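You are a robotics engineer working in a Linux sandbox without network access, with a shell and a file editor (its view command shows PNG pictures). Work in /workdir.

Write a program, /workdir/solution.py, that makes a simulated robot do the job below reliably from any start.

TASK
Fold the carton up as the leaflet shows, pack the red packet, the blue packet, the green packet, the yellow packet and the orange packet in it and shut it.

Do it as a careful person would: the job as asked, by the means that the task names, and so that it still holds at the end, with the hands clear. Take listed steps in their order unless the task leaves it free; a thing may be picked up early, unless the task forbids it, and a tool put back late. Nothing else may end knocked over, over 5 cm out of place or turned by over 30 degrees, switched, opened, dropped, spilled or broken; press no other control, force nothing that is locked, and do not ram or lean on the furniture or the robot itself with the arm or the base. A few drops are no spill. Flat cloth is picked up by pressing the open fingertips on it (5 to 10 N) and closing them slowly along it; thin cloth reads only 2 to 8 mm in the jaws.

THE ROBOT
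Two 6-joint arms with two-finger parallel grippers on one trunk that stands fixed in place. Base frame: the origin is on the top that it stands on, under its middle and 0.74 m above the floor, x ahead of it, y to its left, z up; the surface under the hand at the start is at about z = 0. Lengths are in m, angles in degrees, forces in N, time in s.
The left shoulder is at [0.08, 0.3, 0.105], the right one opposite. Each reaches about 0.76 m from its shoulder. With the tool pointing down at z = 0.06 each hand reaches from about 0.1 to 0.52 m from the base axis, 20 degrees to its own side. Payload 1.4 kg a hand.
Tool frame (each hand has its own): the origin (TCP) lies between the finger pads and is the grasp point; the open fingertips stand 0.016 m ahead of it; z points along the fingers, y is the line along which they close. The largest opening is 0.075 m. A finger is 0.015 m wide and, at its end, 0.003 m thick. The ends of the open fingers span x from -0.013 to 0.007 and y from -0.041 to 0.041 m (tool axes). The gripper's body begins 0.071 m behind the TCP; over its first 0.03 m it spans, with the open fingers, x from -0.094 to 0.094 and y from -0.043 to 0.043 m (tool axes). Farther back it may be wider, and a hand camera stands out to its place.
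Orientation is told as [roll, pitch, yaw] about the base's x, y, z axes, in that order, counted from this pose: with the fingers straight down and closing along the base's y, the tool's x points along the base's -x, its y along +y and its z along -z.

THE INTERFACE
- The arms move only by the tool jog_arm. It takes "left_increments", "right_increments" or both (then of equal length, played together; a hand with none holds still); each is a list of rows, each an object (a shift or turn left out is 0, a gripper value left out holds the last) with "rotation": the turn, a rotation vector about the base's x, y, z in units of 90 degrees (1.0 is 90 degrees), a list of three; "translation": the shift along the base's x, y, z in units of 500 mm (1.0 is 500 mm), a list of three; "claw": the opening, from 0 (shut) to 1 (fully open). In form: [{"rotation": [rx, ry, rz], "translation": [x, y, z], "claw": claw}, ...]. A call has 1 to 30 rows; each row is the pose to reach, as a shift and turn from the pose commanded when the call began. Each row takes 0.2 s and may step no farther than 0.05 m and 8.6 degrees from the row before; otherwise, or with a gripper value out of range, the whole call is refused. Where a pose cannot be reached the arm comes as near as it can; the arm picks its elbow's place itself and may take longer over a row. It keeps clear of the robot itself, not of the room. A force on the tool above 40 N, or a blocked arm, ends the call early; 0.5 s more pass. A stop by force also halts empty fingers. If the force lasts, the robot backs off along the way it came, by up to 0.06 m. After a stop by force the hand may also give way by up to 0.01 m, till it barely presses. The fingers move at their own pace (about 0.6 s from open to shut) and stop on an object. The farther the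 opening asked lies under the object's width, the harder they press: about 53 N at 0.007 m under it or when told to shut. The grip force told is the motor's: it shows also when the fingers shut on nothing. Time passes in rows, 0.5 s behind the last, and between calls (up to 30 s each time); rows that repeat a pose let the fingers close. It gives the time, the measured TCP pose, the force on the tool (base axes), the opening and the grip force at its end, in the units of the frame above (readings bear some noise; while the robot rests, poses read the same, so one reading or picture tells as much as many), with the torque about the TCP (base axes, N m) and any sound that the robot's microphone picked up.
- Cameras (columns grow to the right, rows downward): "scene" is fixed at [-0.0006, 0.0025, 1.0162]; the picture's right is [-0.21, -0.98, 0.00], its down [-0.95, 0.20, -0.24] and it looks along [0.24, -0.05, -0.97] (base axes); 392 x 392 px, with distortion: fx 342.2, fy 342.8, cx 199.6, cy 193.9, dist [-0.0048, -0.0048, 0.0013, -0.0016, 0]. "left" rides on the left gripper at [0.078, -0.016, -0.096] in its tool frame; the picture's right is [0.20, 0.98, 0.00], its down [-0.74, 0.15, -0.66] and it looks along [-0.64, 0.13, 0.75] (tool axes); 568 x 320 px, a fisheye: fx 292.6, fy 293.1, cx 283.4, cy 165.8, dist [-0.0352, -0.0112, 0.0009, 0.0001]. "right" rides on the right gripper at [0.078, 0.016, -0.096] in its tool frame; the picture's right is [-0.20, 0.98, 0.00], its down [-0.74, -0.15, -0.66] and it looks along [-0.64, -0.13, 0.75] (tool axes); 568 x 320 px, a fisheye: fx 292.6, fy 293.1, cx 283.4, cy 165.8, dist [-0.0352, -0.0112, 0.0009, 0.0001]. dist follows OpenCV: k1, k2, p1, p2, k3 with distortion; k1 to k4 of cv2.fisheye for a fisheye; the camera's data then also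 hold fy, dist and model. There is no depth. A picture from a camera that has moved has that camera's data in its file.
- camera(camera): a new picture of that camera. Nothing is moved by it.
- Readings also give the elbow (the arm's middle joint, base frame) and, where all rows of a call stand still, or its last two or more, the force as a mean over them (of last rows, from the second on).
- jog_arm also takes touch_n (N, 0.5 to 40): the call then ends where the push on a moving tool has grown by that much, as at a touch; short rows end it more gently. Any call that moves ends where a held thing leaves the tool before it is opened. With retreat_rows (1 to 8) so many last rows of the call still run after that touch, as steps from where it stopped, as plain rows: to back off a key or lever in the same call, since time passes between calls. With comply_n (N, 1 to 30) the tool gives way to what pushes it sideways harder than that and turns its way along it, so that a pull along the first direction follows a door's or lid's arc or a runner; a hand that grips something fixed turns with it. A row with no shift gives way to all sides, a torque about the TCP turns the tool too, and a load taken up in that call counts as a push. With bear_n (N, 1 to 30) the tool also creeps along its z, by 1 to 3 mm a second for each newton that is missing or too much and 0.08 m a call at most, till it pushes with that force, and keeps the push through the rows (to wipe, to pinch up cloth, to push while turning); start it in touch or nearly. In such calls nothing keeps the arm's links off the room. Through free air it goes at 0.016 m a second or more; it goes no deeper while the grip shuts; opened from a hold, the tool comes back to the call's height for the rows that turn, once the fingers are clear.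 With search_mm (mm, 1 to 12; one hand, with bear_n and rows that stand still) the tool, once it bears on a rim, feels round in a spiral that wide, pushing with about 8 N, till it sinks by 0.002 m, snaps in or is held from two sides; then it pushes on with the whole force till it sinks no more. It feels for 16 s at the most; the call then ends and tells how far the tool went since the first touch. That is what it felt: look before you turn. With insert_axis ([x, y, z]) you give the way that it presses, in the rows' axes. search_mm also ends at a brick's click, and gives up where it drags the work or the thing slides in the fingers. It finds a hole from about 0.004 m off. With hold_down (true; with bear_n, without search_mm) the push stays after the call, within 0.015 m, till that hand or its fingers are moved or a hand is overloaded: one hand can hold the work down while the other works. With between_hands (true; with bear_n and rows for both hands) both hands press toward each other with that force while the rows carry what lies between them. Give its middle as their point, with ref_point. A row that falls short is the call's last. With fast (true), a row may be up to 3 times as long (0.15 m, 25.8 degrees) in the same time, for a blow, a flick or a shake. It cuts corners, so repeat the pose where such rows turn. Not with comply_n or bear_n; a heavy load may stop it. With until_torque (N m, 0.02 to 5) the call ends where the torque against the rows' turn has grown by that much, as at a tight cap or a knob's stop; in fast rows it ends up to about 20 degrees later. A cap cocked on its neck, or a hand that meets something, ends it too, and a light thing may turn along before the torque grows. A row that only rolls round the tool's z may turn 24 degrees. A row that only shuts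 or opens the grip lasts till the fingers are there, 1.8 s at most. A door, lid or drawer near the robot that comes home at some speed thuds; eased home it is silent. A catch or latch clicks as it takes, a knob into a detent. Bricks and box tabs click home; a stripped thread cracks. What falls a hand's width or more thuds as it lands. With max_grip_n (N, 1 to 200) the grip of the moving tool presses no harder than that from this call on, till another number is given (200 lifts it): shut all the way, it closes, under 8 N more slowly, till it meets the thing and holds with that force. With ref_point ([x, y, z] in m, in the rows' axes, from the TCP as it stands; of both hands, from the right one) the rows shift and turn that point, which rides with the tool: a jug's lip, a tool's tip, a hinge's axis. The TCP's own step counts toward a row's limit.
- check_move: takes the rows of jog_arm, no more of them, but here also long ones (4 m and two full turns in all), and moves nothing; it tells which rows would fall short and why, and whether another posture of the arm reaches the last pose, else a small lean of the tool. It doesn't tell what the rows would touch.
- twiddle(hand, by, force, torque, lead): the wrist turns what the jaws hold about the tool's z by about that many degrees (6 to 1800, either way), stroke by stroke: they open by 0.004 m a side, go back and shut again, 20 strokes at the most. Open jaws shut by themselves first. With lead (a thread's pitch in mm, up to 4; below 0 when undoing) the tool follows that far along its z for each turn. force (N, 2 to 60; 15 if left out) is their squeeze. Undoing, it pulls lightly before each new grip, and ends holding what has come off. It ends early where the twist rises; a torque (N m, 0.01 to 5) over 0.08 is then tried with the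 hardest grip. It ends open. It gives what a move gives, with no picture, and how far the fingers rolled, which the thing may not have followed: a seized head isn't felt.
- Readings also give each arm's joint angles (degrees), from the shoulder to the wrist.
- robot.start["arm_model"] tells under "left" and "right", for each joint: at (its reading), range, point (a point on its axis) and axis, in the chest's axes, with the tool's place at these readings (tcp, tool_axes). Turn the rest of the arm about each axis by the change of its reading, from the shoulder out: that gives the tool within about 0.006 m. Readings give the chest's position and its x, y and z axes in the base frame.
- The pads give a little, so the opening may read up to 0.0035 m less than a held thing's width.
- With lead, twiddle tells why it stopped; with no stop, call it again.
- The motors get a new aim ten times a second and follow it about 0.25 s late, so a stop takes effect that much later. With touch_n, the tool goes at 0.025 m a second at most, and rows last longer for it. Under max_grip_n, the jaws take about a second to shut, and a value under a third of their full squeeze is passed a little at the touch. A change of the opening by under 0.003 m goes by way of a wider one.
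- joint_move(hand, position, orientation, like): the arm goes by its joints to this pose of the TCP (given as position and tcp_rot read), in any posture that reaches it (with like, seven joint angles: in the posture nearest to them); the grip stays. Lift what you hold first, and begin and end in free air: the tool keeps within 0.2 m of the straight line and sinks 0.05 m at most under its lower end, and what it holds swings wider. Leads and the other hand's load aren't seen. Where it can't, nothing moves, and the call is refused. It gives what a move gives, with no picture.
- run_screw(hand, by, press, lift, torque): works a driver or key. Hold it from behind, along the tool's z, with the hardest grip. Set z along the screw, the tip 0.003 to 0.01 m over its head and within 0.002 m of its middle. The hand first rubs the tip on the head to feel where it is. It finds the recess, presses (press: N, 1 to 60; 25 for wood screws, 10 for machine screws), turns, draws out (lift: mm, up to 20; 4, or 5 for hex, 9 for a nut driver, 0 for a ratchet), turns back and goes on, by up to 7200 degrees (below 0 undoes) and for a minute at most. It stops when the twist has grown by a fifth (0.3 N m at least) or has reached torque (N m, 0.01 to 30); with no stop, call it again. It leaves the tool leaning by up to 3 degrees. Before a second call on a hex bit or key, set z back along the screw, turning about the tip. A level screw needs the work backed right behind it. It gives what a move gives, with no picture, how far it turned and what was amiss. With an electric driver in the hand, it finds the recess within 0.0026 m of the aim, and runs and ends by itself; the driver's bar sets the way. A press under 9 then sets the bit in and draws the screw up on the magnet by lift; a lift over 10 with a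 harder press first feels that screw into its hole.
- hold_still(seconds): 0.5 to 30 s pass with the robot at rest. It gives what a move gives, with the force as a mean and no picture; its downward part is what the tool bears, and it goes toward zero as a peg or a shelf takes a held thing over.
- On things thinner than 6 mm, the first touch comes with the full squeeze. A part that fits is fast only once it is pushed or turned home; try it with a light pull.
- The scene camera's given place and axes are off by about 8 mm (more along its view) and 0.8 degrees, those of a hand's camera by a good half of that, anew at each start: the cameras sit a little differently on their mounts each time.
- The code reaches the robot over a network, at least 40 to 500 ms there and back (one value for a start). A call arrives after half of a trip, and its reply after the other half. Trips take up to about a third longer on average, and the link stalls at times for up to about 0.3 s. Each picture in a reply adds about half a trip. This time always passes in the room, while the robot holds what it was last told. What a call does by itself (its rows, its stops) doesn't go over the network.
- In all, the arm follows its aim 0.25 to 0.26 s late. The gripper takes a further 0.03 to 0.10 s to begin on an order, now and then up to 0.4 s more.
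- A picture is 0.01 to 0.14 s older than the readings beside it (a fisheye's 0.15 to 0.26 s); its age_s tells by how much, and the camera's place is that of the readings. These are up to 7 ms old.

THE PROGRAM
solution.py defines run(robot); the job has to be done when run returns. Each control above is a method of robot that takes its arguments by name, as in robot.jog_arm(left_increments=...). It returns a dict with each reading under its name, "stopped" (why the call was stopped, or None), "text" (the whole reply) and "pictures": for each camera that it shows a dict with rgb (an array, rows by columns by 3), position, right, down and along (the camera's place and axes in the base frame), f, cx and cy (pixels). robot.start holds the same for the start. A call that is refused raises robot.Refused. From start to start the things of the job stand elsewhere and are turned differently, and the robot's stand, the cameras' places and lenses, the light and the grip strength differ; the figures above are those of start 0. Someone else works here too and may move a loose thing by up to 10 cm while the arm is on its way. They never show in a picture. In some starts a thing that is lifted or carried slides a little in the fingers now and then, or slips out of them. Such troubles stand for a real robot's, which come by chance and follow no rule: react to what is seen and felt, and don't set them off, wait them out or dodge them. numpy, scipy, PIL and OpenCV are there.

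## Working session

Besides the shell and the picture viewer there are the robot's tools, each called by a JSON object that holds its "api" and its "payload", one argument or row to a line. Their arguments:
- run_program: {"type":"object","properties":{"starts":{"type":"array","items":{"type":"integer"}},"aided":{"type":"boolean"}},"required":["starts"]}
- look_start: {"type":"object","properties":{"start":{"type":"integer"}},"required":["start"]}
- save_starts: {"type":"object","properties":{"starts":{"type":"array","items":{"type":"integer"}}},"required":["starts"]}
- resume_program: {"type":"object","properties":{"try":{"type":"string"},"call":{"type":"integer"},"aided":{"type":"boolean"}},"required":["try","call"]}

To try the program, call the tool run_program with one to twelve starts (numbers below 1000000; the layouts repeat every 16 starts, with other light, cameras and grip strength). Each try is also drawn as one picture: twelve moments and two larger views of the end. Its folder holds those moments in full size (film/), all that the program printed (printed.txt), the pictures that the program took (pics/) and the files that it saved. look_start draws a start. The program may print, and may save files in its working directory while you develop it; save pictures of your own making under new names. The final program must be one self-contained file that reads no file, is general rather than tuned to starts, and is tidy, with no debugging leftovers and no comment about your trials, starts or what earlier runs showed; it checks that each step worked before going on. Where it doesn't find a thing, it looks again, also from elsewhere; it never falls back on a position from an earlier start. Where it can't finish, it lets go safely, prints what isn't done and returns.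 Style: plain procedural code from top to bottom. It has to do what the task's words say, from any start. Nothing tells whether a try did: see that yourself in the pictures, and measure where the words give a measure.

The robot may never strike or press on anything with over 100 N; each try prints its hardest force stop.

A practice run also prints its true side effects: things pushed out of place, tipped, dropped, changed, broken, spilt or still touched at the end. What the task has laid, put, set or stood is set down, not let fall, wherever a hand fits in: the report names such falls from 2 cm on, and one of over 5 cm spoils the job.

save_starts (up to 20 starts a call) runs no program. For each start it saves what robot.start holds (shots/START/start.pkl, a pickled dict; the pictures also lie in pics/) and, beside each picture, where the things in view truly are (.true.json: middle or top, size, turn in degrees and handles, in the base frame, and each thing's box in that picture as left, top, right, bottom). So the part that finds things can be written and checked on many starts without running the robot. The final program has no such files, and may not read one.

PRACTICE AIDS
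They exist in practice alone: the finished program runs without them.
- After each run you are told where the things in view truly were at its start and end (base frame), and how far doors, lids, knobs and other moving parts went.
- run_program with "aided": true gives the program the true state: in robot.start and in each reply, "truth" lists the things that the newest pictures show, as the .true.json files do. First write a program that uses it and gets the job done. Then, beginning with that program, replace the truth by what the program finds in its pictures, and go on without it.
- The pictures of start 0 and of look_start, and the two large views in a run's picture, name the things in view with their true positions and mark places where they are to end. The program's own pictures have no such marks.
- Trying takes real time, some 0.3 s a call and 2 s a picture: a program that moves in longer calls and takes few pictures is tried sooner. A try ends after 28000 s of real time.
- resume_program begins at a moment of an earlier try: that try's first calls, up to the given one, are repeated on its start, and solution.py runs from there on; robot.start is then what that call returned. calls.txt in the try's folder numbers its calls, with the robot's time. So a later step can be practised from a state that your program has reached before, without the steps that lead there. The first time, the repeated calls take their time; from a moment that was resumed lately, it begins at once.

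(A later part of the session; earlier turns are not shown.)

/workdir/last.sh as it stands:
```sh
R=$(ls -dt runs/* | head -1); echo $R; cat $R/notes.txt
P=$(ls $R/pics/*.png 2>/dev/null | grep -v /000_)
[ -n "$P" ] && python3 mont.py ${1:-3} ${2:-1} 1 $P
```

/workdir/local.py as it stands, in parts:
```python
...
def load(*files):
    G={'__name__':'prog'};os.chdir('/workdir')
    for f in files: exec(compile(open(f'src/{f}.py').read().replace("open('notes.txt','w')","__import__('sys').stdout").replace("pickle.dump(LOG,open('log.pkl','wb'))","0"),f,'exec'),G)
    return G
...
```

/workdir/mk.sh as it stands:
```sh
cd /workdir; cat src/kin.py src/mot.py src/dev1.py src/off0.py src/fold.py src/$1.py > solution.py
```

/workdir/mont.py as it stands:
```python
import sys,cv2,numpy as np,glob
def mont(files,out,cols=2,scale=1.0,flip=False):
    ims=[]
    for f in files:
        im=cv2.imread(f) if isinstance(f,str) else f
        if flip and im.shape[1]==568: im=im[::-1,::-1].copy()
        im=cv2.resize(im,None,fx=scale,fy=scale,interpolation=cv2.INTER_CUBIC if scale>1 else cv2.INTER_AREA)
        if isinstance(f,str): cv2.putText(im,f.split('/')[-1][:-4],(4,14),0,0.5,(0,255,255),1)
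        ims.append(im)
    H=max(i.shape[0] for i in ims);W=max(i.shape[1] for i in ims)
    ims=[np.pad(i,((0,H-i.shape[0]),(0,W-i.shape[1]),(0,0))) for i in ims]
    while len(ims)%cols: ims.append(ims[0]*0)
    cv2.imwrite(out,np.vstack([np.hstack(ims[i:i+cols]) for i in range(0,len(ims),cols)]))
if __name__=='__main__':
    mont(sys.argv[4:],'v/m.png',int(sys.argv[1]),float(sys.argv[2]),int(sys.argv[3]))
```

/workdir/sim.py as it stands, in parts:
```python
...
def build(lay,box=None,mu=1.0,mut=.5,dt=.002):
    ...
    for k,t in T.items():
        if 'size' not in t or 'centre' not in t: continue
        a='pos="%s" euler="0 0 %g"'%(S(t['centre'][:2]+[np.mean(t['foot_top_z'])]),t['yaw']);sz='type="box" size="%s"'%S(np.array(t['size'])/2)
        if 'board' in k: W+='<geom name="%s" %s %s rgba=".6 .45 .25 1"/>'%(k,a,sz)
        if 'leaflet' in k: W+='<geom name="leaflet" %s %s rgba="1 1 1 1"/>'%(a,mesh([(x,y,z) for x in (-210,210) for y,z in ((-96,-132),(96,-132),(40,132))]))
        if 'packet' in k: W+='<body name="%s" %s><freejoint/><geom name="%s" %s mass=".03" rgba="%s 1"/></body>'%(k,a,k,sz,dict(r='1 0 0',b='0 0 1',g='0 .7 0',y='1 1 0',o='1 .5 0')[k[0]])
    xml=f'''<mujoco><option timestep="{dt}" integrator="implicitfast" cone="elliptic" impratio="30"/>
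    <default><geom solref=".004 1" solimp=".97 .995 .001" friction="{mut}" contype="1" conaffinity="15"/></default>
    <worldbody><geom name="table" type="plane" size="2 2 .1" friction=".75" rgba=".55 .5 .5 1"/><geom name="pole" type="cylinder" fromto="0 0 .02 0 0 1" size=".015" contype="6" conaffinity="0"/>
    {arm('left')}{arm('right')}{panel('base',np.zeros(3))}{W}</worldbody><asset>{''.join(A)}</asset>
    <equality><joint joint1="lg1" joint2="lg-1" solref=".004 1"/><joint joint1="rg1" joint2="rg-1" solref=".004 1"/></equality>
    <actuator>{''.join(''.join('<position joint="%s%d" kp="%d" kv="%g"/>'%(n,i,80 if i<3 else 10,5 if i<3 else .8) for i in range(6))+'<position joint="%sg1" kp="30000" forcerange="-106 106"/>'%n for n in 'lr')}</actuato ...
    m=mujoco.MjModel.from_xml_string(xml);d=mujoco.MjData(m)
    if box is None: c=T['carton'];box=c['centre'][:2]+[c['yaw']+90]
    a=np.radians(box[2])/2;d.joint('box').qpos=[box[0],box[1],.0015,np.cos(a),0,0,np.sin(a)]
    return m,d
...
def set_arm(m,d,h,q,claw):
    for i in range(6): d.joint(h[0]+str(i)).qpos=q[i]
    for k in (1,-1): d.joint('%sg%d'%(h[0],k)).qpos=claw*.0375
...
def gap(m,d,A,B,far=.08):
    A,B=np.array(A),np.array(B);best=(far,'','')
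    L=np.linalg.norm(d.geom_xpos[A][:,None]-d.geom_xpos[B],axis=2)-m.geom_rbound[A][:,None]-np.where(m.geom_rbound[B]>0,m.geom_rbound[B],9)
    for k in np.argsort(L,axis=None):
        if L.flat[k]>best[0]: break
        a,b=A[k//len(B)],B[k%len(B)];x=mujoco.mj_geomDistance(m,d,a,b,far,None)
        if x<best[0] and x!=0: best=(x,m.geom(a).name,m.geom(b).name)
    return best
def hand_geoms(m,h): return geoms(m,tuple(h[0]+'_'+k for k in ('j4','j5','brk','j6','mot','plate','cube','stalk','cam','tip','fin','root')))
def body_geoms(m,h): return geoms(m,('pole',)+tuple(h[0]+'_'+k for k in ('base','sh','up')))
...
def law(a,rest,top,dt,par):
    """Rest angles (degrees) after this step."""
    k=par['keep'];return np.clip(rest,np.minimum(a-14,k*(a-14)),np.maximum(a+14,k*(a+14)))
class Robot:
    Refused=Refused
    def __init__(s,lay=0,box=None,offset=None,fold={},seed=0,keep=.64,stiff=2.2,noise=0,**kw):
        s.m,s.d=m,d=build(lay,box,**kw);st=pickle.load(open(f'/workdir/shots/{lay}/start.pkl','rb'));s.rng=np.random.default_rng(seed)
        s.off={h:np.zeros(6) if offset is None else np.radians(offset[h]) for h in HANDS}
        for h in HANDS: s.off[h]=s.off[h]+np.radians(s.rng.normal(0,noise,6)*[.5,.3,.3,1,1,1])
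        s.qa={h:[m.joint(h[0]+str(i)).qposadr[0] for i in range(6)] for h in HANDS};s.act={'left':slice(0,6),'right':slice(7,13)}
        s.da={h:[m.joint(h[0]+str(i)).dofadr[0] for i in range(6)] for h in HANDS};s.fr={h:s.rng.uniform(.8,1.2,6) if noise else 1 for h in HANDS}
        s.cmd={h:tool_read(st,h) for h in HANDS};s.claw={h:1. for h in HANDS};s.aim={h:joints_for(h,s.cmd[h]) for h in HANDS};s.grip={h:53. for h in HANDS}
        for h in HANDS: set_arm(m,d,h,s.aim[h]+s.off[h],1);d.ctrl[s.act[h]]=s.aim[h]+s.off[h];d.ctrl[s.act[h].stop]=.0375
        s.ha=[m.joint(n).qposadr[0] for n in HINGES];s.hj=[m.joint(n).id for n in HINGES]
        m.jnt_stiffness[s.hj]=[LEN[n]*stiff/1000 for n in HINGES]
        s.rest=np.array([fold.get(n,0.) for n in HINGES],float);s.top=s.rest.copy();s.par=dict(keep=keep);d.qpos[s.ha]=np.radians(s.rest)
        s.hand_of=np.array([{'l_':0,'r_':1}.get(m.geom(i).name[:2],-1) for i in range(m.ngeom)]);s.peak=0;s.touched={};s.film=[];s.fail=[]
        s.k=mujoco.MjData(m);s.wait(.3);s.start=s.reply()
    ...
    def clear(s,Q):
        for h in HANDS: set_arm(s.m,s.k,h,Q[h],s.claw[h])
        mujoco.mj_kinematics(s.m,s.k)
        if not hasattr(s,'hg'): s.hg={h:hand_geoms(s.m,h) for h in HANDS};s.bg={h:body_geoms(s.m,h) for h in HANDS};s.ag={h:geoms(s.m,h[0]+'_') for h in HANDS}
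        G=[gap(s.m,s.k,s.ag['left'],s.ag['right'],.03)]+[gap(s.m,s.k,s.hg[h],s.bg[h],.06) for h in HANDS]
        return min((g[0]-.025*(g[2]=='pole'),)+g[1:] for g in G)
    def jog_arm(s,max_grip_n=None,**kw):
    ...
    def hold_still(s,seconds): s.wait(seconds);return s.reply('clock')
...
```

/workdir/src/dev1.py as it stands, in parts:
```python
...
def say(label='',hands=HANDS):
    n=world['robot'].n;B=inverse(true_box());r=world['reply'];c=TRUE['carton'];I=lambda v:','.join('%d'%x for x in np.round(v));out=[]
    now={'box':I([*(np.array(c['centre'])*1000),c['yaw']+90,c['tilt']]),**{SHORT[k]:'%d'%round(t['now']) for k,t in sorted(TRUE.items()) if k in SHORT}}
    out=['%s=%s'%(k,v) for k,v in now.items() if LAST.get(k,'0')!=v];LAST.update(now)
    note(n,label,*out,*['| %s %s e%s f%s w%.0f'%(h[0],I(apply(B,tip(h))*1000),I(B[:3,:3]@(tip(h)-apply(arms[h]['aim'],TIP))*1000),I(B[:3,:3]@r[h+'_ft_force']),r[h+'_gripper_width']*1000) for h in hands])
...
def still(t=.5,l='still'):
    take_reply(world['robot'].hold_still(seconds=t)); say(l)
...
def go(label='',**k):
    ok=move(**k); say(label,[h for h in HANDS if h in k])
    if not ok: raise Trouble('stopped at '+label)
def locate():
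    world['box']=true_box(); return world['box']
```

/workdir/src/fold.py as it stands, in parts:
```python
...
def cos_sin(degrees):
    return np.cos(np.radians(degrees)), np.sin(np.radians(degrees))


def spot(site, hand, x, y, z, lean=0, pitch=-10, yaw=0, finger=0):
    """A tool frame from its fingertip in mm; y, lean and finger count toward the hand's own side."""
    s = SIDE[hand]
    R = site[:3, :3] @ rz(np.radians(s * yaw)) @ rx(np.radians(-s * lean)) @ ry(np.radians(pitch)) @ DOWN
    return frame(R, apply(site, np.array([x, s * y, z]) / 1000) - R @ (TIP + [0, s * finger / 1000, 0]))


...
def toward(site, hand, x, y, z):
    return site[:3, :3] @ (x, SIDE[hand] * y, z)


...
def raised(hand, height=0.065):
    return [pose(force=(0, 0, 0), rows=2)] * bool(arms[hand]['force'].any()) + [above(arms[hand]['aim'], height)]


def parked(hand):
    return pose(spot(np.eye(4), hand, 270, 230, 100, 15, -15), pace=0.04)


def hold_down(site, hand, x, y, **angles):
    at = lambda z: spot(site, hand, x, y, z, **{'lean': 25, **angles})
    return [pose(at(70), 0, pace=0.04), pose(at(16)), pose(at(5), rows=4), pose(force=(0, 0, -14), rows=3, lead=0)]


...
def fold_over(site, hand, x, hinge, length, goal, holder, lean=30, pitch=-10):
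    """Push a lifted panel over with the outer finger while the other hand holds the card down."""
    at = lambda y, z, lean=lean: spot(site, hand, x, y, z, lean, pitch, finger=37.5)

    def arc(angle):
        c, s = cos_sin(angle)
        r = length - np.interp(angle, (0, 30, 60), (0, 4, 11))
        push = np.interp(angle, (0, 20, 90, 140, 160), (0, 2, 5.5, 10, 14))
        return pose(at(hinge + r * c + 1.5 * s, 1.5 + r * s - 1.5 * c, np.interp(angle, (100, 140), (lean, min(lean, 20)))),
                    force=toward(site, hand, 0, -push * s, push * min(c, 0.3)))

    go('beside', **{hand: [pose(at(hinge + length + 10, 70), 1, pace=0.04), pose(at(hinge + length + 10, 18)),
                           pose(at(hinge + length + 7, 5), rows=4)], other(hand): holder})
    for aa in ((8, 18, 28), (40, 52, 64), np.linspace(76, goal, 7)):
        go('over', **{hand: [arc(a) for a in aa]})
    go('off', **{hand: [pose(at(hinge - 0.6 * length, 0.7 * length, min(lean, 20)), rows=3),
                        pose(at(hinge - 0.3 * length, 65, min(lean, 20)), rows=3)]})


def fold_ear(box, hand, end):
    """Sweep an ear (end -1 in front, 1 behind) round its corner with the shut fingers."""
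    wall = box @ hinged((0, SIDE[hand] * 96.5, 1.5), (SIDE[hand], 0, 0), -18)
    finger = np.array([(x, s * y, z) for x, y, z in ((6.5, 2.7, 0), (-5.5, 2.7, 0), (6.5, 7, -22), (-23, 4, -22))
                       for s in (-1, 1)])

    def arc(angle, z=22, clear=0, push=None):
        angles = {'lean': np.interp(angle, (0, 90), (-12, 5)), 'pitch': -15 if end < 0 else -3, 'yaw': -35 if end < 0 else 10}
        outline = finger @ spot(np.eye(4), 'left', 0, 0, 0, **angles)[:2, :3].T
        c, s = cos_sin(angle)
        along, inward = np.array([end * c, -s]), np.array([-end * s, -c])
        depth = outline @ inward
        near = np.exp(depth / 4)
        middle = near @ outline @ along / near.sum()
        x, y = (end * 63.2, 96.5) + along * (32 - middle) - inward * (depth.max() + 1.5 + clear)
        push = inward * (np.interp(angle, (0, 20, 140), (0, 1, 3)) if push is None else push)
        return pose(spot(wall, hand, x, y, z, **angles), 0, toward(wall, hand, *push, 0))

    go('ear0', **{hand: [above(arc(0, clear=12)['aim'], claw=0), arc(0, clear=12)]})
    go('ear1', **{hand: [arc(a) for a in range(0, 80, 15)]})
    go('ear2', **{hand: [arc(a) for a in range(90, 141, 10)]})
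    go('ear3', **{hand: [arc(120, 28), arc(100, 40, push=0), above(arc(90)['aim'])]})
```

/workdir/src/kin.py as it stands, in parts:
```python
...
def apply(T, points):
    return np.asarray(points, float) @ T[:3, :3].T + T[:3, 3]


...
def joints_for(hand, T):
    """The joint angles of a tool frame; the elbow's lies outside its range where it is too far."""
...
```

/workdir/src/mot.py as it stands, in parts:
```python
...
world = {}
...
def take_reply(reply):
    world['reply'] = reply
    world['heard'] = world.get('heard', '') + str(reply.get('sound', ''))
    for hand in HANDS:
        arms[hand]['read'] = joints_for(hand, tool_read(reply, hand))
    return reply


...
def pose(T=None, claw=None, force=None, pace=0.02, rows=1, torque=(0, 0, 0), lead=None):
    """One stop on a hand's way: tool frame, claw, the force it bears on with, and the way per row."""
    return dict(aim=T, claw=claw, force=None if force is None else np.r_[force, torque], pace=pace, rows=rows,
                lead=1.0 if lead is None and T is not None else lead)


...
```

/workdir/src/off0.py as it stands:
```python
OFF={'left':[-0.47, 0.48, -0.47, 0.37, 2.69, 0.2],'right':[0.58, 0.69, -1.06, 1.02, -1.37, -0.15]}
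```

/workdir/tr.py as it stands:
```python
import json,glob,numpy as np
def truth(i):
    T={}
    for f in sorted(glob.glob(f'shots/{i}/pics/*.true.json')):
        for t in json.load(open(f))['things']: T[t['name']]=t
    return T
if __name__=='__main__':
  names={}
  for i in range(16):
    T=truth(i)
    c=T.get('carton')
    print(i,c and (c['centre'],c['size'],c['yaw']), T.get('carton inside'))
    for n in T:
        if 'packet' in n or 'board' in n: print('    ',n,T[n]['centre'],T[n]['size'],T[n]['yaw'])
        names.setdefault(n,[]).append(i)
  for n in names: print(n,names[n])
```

```bash
cd /workdir; sh last.sh 2 1.3
```

```text
runs/026_start0
3 still box=214,-42,2,-9,0 | l -10,116,45 e0,0,0 f0,0,0 w0 | r 52,-103,43 e0,0,0 f0,0,-1 w60
4  | l 12,278,98 e-1,0,-2 f-3,-2,-2 w0 | r 85,-177,100 e1,0,0 f3,1,2 w60
5 down | l -2,111,2 e-2,1,1 f1,-4,18 w75 | r 85,-177,99 e0,0,-1 f2,1,1 w60
6 rock box=215,-37,2,-9,0 LB=1 LS=8 | l -2,86,9 e-2,-16,-9 f-1,3,17 w31
7 prised box=215,-36,2,-9,0 | l 1,102,34 e1,-1,-1 f2,-4,0 w75
False
8  | l 3,101,66 e3,-1,1 f-1,-1,-2 w75
9 down | l 12,271,99 e-1,0,-1 f3,-2,0 w75 | r -3,-114,3 e-3,-4,1 f2,3,19 w75
10 rock box=214,-40,2,-9,0 RS=36 | r -3,-101,16 e-3,2,-2 f0,-5,22 w61
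11 prised RS=12 | r 0,-106,35 e0,-1,0 f2,3,0 w75
True
12  | r 1,-104,70 e1,1,5 f-1,1,-2 w75
13 beside box=219,-28,2,-9,0 | l -4,105,22 e-1,2,-1 f1,3,8 w75 | r -21,-72,4 e-3,-14,-1 f0,-3,18 w0
14 over LS=17 | l -4,101,28 e0,13,-10 f2,6,-4 w75
15 over LS=32 | l -3,94,37 e0,27,-13 f-3,15,0 w75
16 over box=219,-28,1,-9,0 LB=-11 LF=-11 LS=141 | l -6,36,33 e-3,13,-3 f-2,10,11 w75
17 off box=219,-28,2,-9,0 LB=-2 LF=-2 LS=74 | l -4,36,77 e-1,0,-1 f0,0,-2 w75
18  box=220,-27,2,-9,0 | r -15,-58,70 e4,1,5 f1,0,-2 w0
19 beside box=221,-39,2,-8,0 | l -25,50,8 e-4,6,3 f0,6,22 w18 | r -12,-120,25 e-3,-2,1 f0,-4,8 w75
20 over box=221,-42,2,-8,0 RS=17 | r -11,-104,35 e-2,-4,-3 f-1,-5,-4 w75
21 over RS=32 | r -10,-94,40 e-2,-15,-10 f-1,-13,-2 w75
22 over RB=-6 RF=-6 RS=138 | r -12,-39,35 e-4,-5,-1 f0,-9,8 w75
23 off RB=-1 RF=-1 RS=72 | r -8,-47,79 e0,0,1 f-1,1,-3 w75
   ! 24 jog_arm right hand out of reach, approached as far as the arm can: row 8 (row 8: the arm would meet the robot's body; short by 0.016 m and 1.0 degrees)
25 ear0 | r -113,-130,43 e0,0,0 f1,0,0 w24
TROUBLE stopped at ear0
```

```bash
cd /workdir; tail -4 runs/026_start0/calls.txt; python3 - <<'E'
import pickle,re,numpy as np,sim,mujoco
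from sim import *
m,d=build(0);hg=hand_geoms(m,'left')
for Ts,t in pickle.load(open('runs/026_start0/log.pkl','rb')):
    x=re.findall(r'\(row (\d+): ([^;]*);',t)
    if not x: print('none',(apply(Ts[0],(0,0,.016))*1000).round());continue
    T=Ts[int(x[0][0])-1];set_arm(m,d,'left',joints_for('left',T),0);mujoco.mj_kinematics(m,d)
    g=gap(m,d,hg,body_geoms(m,'left'),.2)
    print((apply(T,(0,0,.016))*1000).round(),x[0][0],x[0][1][:28],'%.0f'%(g[0]*1000),g[1:],(d.geom(g[1]).xpos*1000).round())
E
python3 - <<'E'
s=open('/workdir/src/fold.py').read()
s=s.replace("go('beside', **","go('beside', options={'max_grip_n': 200}, **")
open('/workdir/src/fold.py','w').write(s)
E
cat > src/e9.py <<'E'
def main():
    box=locate();hand='right'
    at = lambda y, z: spot(box, hand, 0, y, z, 20, finger=37.5)
    go(options={'max_grip_n': 200},left=raised('left',.02)+hold_down(box,'left',-15,45)[1:],right=[pose(at(120,60)),pose(at(118,35))])
    def arc(a):
        c,s=cos_sin(a);push=np.interp(a,(70,100,140),(0,4,11))
        return pose(at(96.5+34*c+1.5*s,1.5+34*s-1.5*c),force=toward(box,hand,0,-push*s,push*min(c,.3)))
    for t in (0,0,3,10,30):
        go('on',right=[arc(a) for a in (80,100,115,130,143)])
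        if t: still(t)
        go('off',right=[pose(at(70,32),rows=2),pose(at(85,62),rows=2),pose(at(122,60)),pose(at(120,35))])
E
sh mk.sh e9
```

```text
45 85.2 s jog_arm
46 87.5 s jog_arm
47 90.5 s jog_arm
48 91.5 s joint_move
[51. 28. 10.] 18 the arm would meet the robot 18 ('l_plate22', 'pole') [ 78.  62. 104.]
[81.  4. 10.] 22 the arm would meet the robot 7 ('l_cam25', 'pole') [-26.  23. 116.]
[111.   4.  10.] 22 the arm would meet the robot -4 ('l_cam25', 'pole') [  4.  23. 116.]
[131. -14.  10.] 25 the arm would meet the robot -3 ('l_cam25', 'pole') [ 24.   5. 116.]
none [151. 130.  10.]
none [171. 130.  10.]
[51. -2. 70.] 23 the arm would meet the robot 8 ('l_stalk24', 'pole') [  1.  28. 183.]
[81. 10. 70.] 21 the arm would meet the robot 11 ('l_cam25', 'pole') [-26.  29. 176.]
[111. -14.  70.] 25 the arm would meet the robot -21 ('l_cam25', 'pole') [  4.   5. 176.]
none [131. 130.  70.]
none [151. 130.  70.]
none [171. 130.  70.]
[ 62. 140.  30.] 1 the arm would meet the robot -14 ('l_cam25', 'l_sh13') [ 43. 256. 126.]
[ 82. 140.  30.] 1 the arm would meet the robot -14 ('l_cam25', 'l_sh13') [ 64. 256. 126.]
[102. 140.  30.] 1 the arm would meet the robot -10 ('l_cam25', 'l_sh13') [ 83. 256. 126.]
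[122. 140.  30.] 1 the arm would meet the robot -3 ('l_cam25', 'l_sh13') [104. 256. 126.]
```

{"api": "resume_program", "payload": {
  "try": "026_start0",
  "call": 46,
  "aided": true
}}

```text
start 0: the program ran to its end; ended at 162 s after 16 calls; force stops 0; side effects: spares box is still touched; picture: runs/027_start0/film.png
truly, at the start (base frame, m): carton middle [0.17, -0.045, 0.002], turned -119.0 degrees; red packet middle [0.272, 0.208, 0.019], turned 167.0 degrees; carton inside top [0.172, -0.046, 0.003], turned -119.0 degrees; blue packet middle [0.343, 0.248, 0.018], turned 167.0 degrees; green packet middle [0.297, 0.315, 0.019], turned 167.0 degrees; yellow packet middle [0.265, -0.42, 0.018], turned 93.0 degrees; orange packet middle [0.343, -0.375, 0.018], turned 93.0 degrees; left order board middle [0.314, 0.255, 0.005], turned 77.0 degrees; carton lid flap middle [0.391, -0.169, 0.002], turned to 0.0 degrees (shut 90.0, open 0.0); right order board middle [0.304, -0.398, 0.005], turned 3.0 degrees; carton right lid wing middle [0.271, -0.226, 0.002], turned to 0.0 degrees (shut 90.0, open 0.0); carton lid middle [0.322, -0.13, 0.002], turned to -0.0 degrees (shut 90.0, open 0.0); carton right back ear middle [0.19, -0.192, 0.002], turned to 0.0 degrees (shut 90.0, open 0.0); carton back wall middle [0.248, -0.089, 0.002], turned to -0.0 degrees (shut 90.0, open 0.0); carton left lid wing middle [0.377, -0.036, 0.002], turned to 0.0 degrees (shut 90.0, open 0.0); orange t-shirt middle [0.411, 0.579, 0.035], its own corners (two of the hem, then the upper outer ends) [[0.383, 0.545, 0.006], [0.394, 0.603, 0.005], [0.379, 0.665, 0.005], [0.448, 0.531, 0.005]], the middle of its top edge [0.427, 0.635, 0.026], 20% lying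 open
truly, at the end (base frame, m): carton middle [0.221, -0.041, 0.002], turned -98.0 degrees; red packet middle [0.272, 0.208, 0.019], turned 167.0 degrees; carton inside top [0.223, -0.041, 0.003], turned -98.0 degrees; blue packet middle [0.343, 0.248, 0.018], turned 167.0 degrees; green packet middle [0.297, 0.315, 0.019], turned 167.0 degrees; yellow packet middle [0.265, -0.42, 0.018], turned 93.0 degrees; orange packet middle [0.343, -0.375, 0.018], turned 93.0 degrees; carton right side middle [0.208, -0.137, 0.024], turned to 88.0 degrees (shut 90.0, open 0.0); carton left side middle [0.235, 0.061, 0.023], turned to 73.8 degrees (shut 90.0, open 0.0); carton left front ear middle [0.144, 0.074, 0.023], turned to -2.0 degrees (shut 90.0, open 0.0); carton front wall middle [0.133, -0.029, 0.002], turned to 0.0 degrees (shut 90.0, open 0.0); carton right front ear middle [0.117, -0.133, 0.024], turned to -15.8 degrees (shut 90.0, open 0.0); carton right back ear middle [0.294, -0.156, 0.024], turned to -15.7 degrees (shut 90.0, open 0.0); carton wall top middle [0.107, -0.025, 0.002], turned to -0.0 degrees (shut 90.0, open 0.0); carton left back ear middle [0.323, 0.049, 0.023], turned to -2.0 degrees (shut 90.0, open 0.0); carton back wall middle [0.31, -0.053, 0.002], turned to 0.1 degrees (shut 90.0, open 0.0)
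truly, parts that move: carton lid flap turns from 90 (shut) to 0 (open) degrees: 0 at the start, 0 to 0 on the way, 0 at the end; carton right lid wing turns from 90 (shut) to 0 (open) degrees: 0 at the start, 0 to 0.1 on the way, 0.1 at the end; carton lid turns from 90 (shut) to 0 (open) degrees: -0 at the start, -0 to -0 on the way, -0 at the end; carton right back ear turns from 90 (shut) to 0 (open) degrees: 0 at the start, -32 to 0.3 on the way, -15.7 at the end; carton back wall turns from 90 (shut) to 0 (open) degrees: -0 at the start, -0 to 0.1 on the way, 0.1 at the end; carton left lid wing turns from 90 (shut) to 0 (open) degrees: 0 at the start, 0 to 0 on the way, 0 at the end; carton left side turns from 90 (shut) to 0 (open) degrees: 0 at the start, 0 to 140.6 on the way, 73.8 at the end; carton right side turns from 90 (shut) to 0 (open) degrees: 0 at the start, 0 to 147.5 on the way, 88 at the end
```

```bash
cd /workdir; sh last.sh 2 1.3
```

```text
runs/027_start0
3  box=221,-42,2,-8,0 LB=-2 LF=-2 LS=74 RB=-1 RF=-1 RS=72 | l -16,48,5 e-1,3,0 f-1,-1,13 w0 | r 1,-82,47 e1,1,-1 f0,0,1 w75
4 on RB=-11 RF=-11 RS=141 | r 0,-36,37 e0,-1,1 f0,-7,14 w75
5 off RB=-3 RF=-3 RS=77 | r 0,-85,46 e0,-1,-2 f1,0,2 w75
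6 on RB=-13 RF=-13 RS=142 | r 0,-36,36 e0,-1,0 f-1,-8,12 w75
7 off RB=-4 RF=-4 RS=80 | r 0,-83,46 e0,2,-2 f0,0,2 w75
8 on RB=-14 RF=-14 RS=142 | r -3,-35,37 e-3,0,1 f-1,-7,12 w75
9 still RB=-21 RF=-21 RS=144 | l -16,48,5 e-1,3,0 f-1,0,15 w0 | r -3,-35,36 e-3,0,0 f-1,-6,10 w75
10 off RB=-7 RF=-7 RS=84 | r -1,-86,47 e-1,-2,-1 f0,0,2 w75
11 on RB=-18 RF=-18 RS=143 | r -3,-35,36 e-3,0,0 f-1,-8,12 w75
12 still RB=-26 RF=-26 RS=145 | l -16,48,5 e-1,3,0 f0,0,15 w0 | r -3,-34,35 e-3,1,-1 f-1,-7,10 w75
13 off RB=-11 RF=-11 RS=87 | r 1,-85,49 e1,0,1 f0,1,2 w75
14 on RB=-23 RF=-23 RS=145 | r 0,-32,37 e0,3,1 f0,-8,12 w75
15 still box=221,-41,2,-8,0 RB=-32 RF=-32 RS=148 | l -16,47,5 e-2,3,0 f-1,0,16 w0 | r 0,-32,36 e0,4,0 f0,-6,9 w75
16 off RB=-16 RF=-16 RS=88 | r -1,-87,49 e-1,-1,1 f0,0,3 w75
```

```bash
cd /workdir; python3 - <<'E'
s=open('sim.py').read()
s=s.replace("return np.clip(rest,np.minimum(a-14,k*(a-14)),np.maximum(a+14,k*(a+14)))","return rest+(np.clip(rest,np.minimum(a-14,k*(a-14)),np.maximum(a+14,k*(a+14)))-rest)*dt/1.0").replace('keep=.64','keep=.66')
s=s.replace('''<geom name="pole" type="cylinder" fromto="0 0 .02 0 0 1" size=".015" contype="6" conaffinity="0"/>''','''<geom name="pole" type="cylinder" fromto="-.003 0 .08 -.15 0 .72" size=".015" contype="6" conaffinity="0"/><geom name="pole1" type="cylinder" fromto="0 0 .004 0 0 .04" size=".048" contype="6" conaffinity="0"/><geom name="pole2" type="cylinder" fromto="0 0 .04 0 0 .085" size=".033" contype="6" conaffinity="0"/>''')
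s=s.replace("g[0]-.025*(g[2]=='pole')","g[0]+.005*('pole' in g[2])")
open('sim.py','w').write(s)
s=open('src/fold.py').read()
s=s.replace("'yaw': -35 if end < 0 else 10","'yaw': np.interp(angle, (0, 60, 120), (-5, -10, -45)) if end < 0 else 10")
s=s.replace("    go('off', ","    rest(3)\n    go('off', ").replace("    go('ear3', ","    rest(3)\n    go('ear3', ")
s=s.replace("def parked(","def rest(seconds):\n    take_reply(world['robot'].hold_still(seconds=seconds))\n    say('rest', ())\n\n\ndef parked(")
s=s.replace("(0, 20, 140), (0, 1, 3)","(0, 20, 140), (0, 1.5, 4.5)")
open('src/fold.py','w').write(s)
E
cat > src/e9.py <<'E'
def main():
    box=locate()
    go(left=raised('left',.02)+hold_down(box,'left',-15,45)[1:],right=raised('right'))
    fold_ear(box,'right',-1);fold_ear(box,'right',1)
    go(left=raised('left'));box=locate();hand='left'
    at = lambda y, z: spot(box, hand, 0, y, z, 20, finger=37.5)
    go(right=hold_down(box,'right',-15,45),left=[pose(at(125,60),1),pose(at(118,35))])
    def arc(a):
        c,s=cos_sin(a);push=np.interp(a,(70,100,140),(0,4,11))
        return pose(at(96.5+34*c+1.5*s,1.5+34*s-1.5*c),force=toward(box,hand,0,-push*s,push*min(c,.3)))
    go('on',left=[arc(a) for a in (80,100,115,130,143)]);rest(4)
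    go('off',left=[pose(at(70,32),rows=2),pose(at(85,62),rows=2)])
    fold_ear(box,'left',-1);fold_ear(box,'left',1)
    go(right=raised('right'))
    go(left=parked('left'),right=parked('right'))
E
sh mk.sh e9; tail -1 runs/027_start0/calls.txt
```

```text
62 161.8 s jog_arm
```

{"api": "resume_program", "payload": {
  "try": "027_start0",
  "call": 56,
  "aided": true
}}

```text
start 0: the program ran to its end; ended at 187 s after 30 calls; force stops 0; side effects: none; picture: runs/028_start0/film.png
truly, at the start (base frame, m): carton middle [0.17, -0.045, 0.002], turned -119.0 degrees; red packet middle [0.272, 0.208, 0.019], turned 167.0 degrees; carton inside top [0.172, -0.046, 0.003], turned -119.0 degrees; blue packet middle [0.343, 0.248, 0.018], turned 167.0 degrees; green packet middle [0.297, 0.315, 0.019], turned 167.0 degrees; yellow packet middle [0.265, -0.42, 0.018], turned 93.0 degrees; orange packet middle [0.343, -0.375, 0.018], turned 93.0 degrees; left order board middle [0.314, 0.255, 0.005], turned 77.0 degrees; carton lid flap middle [0.391, -0.169, 0.002], turned to 0.0 degrees (shut 90.0, open 0.0); right order board middle [0.304, -0.398, 0.005], turned 3.0 degrees; carton right lid wing middle [0.271, -0.226, 0.002], turned to 0.0 degrees (shut 90.0, open 0.0); carton lid middle [0.322, -0.13, 0.002], turned to -0.0 degrees (shut 90.0, open 0.0); carton right back ear middle [0.19, -0.192, 0.002], turned to 0.0 degrees (shut 90.0, open 0.0); carton back wall middle [0.248, -0.089, 0.002], turned to -0.0 degrees (shut 90.0, open 0.0); carton left lid wing middle [0.377, -0.036, 0.002], turned to 0.0 degrees (shut 90.0, open 0.0); orange t-shirt middle [0.411, 0.579, 0.035], its own corners (two of the hem, then the upper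 outer ends) [[0.383, 0.545, 0.006], [0.394, 0.603, 0.005], [0.379, 0.665, 0.005], [0.448, 0.531, 0.005]], the middle of its top edge [0.427, 0.635, 0.026], 20% lying open
truly, at the end (base frame, m): carton middle [0.231, -0.041, 0.002], turned -98.0 degrees; red packet middle [0.272, 0.208, 0.019], turned 167.0 degrees; carton inside top [0.233, -0.041, 0.003], turned -98.0 degrees; blue packet middle [0.343, 0.248, 0.018], turned 167.0 degrees; green packet middle [0.297, 0.315, 0.019], turned 167.0 degrees; yellow packet middle [0.265, -0.42, 0.018], turned 93.0 degrees; orange packet middle [0.343, -0.375, 0.018], turned 93.0 degrees; left order board middle [0.314, 0.255, 0.005], turned 77.0 degrees; carton right back ear middle [0.306, -0.152, 0.024], turned to -5.2 degrees (shut 90.0, open 0.0); carton right side middle [0.218, -0.139, 0.024], turned to 84.5 degrees (shut 90.0, open 0.0); carton right lid wing middle [0.392, -0.172, 0.002], turned to 0.1 degrees (shut 90.0, open 0.0); carton right front ear middle [0.128, -0.122, 0.024], turned to 9.2 degrees (shut 90.0, open 0.0); carton left side middle [0.244, 0.057, 0.024], turned to 83.6 degrees (shut 90.0, open 0.0); right order board middle [0.304, -0.398, 0.005], turned 3.0 degrees; carton left back ear middle [0.332, 0.047, 0.024], turned to -3.4 degrees (shut 90.0, open 0.0); carton back wall middle [0.32, -0.052, 0.002], turned to 0.1 degrees (shut 90.0, open 0.0)
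truly, parts that move: carton lid flap turns from 90 (shut) to 0 (open) degrees: 0 at the start, 0 to 0 on the way, 0 at the end; carton right lid wing turns from 90 (shut) to 0 (open) degrees: 0 at the start, 0 to 0.1 on the way, 0.1 at the end; carton lid turns from 90 (shut) to 0 (open) degrees: -0 at the start, -0 to -0 on the way, -0 at the end; carton right back ear turns from 90 (shut) to 0 (open) degrees: 0 at the start, -21.3 to 0 on the way, -5.2 at the end; carton back wall turns from 90 (shut) to 0 (open) degrees: -0 at the start, -0 to 0.1 on the way, 0.1 at the end; carton left lid wing turns from 90 (shut) to 0 (open) degrees: 0 at the start, 0 to 0.1 on the way, 0.1 at the end; carton left side turns from 90 (shut) to 0 (open) degrees: 73.8 at the start, 73.8 to 142.7 on the way, 83.6 at the end; carton left front ear turns from 90 (shut) to 0 (open) degrees: -2.1 at the start, -18.4 to 25.5 on the way, 11.4 at the end
```

```bash
cd /workdir; sh last.sh 2 1.3
```

```text
runs/028_start0
3  box=221,-42,2,-8,0 LB=-2 LF=-2 LS=74 RB=-7 RF=-7 RS=84 | l -16,48,5 e-1,3,0 f2,-1,10 w0 | r 1,-87,65 e1,0,0 f0,0,-3 w75
4 ear0 | r -101,-126,14 e-2,0,1 f0,1,2 w0
5 ear1 RF=22 RS=95 | r -86,-91,24 e3,-13,-5 f-4,-1,4 w0
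6 ear2 box=227,-39,2,-5,0 | r -81,-99,21 e-29,-24,-9 f-11,-4,5 w0
7 rest
8 ear3 box=228,-39,2,-5,0 RF=10 RS=85 | r -91,-73,66 e2,2,1 f0,-2,-2 w0
9 ear0 | r 82,-136,14 e-1,0,1 f0,1,2 w0
10 ear1 RB=-5 RS=101 | r 66,-93,28 e-4,-10,-1 f5,-2,1 w0
11 ear2 box=225,-39,2,-6,0 RF=9 RS=85 | r 29,-100,19 e-13,-20,-11 f2,0,1 w0
12 rest
13 ear3 box=227,-38,2,-5,0 | r 66,-79,64 e2,0,-1 f-3,-1,-1 w0
14  | l -16,37,70 e2,-4,5 f0,1,-2 w0
15  | l 0,82,48 e0,-1,0 f0,2,1 w75 | r -18,-49,5 e-3,-4,0 f0,0,14 w0
16 on LB=-11 LF=-11 LS=140 | l -2,35,37 e-2,0,1 f-2,9,9 w75
17 rest LB=-18 LF=-18 LS=143
18 off LB=-6 LF=-6 LS=84 | l 0,50,76 e0,0,1 f-1,-1,-1 w75
19 ear0 | l -101,127,14 e-2,1,0 f1,1,3 w0
20 ear1 LF=25 LS=95 | l -91,86,27 e-2,8,-2 f-3,1,4 w0
21 ear2 box=231,-40,2,-7,0 | l -86,94,25 e-36,21,-6 f-12,3,6 w0
22 rest box=232,-40,2,-8,0 LF=26 LS=94
23 ear3 box=233,-41,2,-8,0 LF=12 LS=84 | l -91,73,64 e2,-1,-1 f2,0,-2 w0
24 ear0 | l 84,136,11 e0,1,-2 f0,0,1 w0
25 ear1 LB=-3 LS=99 | l 67,94,27 e-3,13,-2 f7,3,1 w0
26 ear2 box=228,-39,2,-6,0 LS=95 RS=84 | l 41,98,20 e-6,21,-10 f3,0,0 w0
27 rest LS=90
28 ear3 box=231,-41,2,-8,0 I=1 LS=84 | l 62,79,62 e-3,1,-3 f-3,1,-1 w0
29  | r -13,-42,67 e4,2,2 f1,0,-3 w0
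30  LF=11 | l -1,274,102 e-2,0,2 f2,-2,2 w0 | r 63,-184,99 e-2,-2,-1 f-3,1,-3 w0
```

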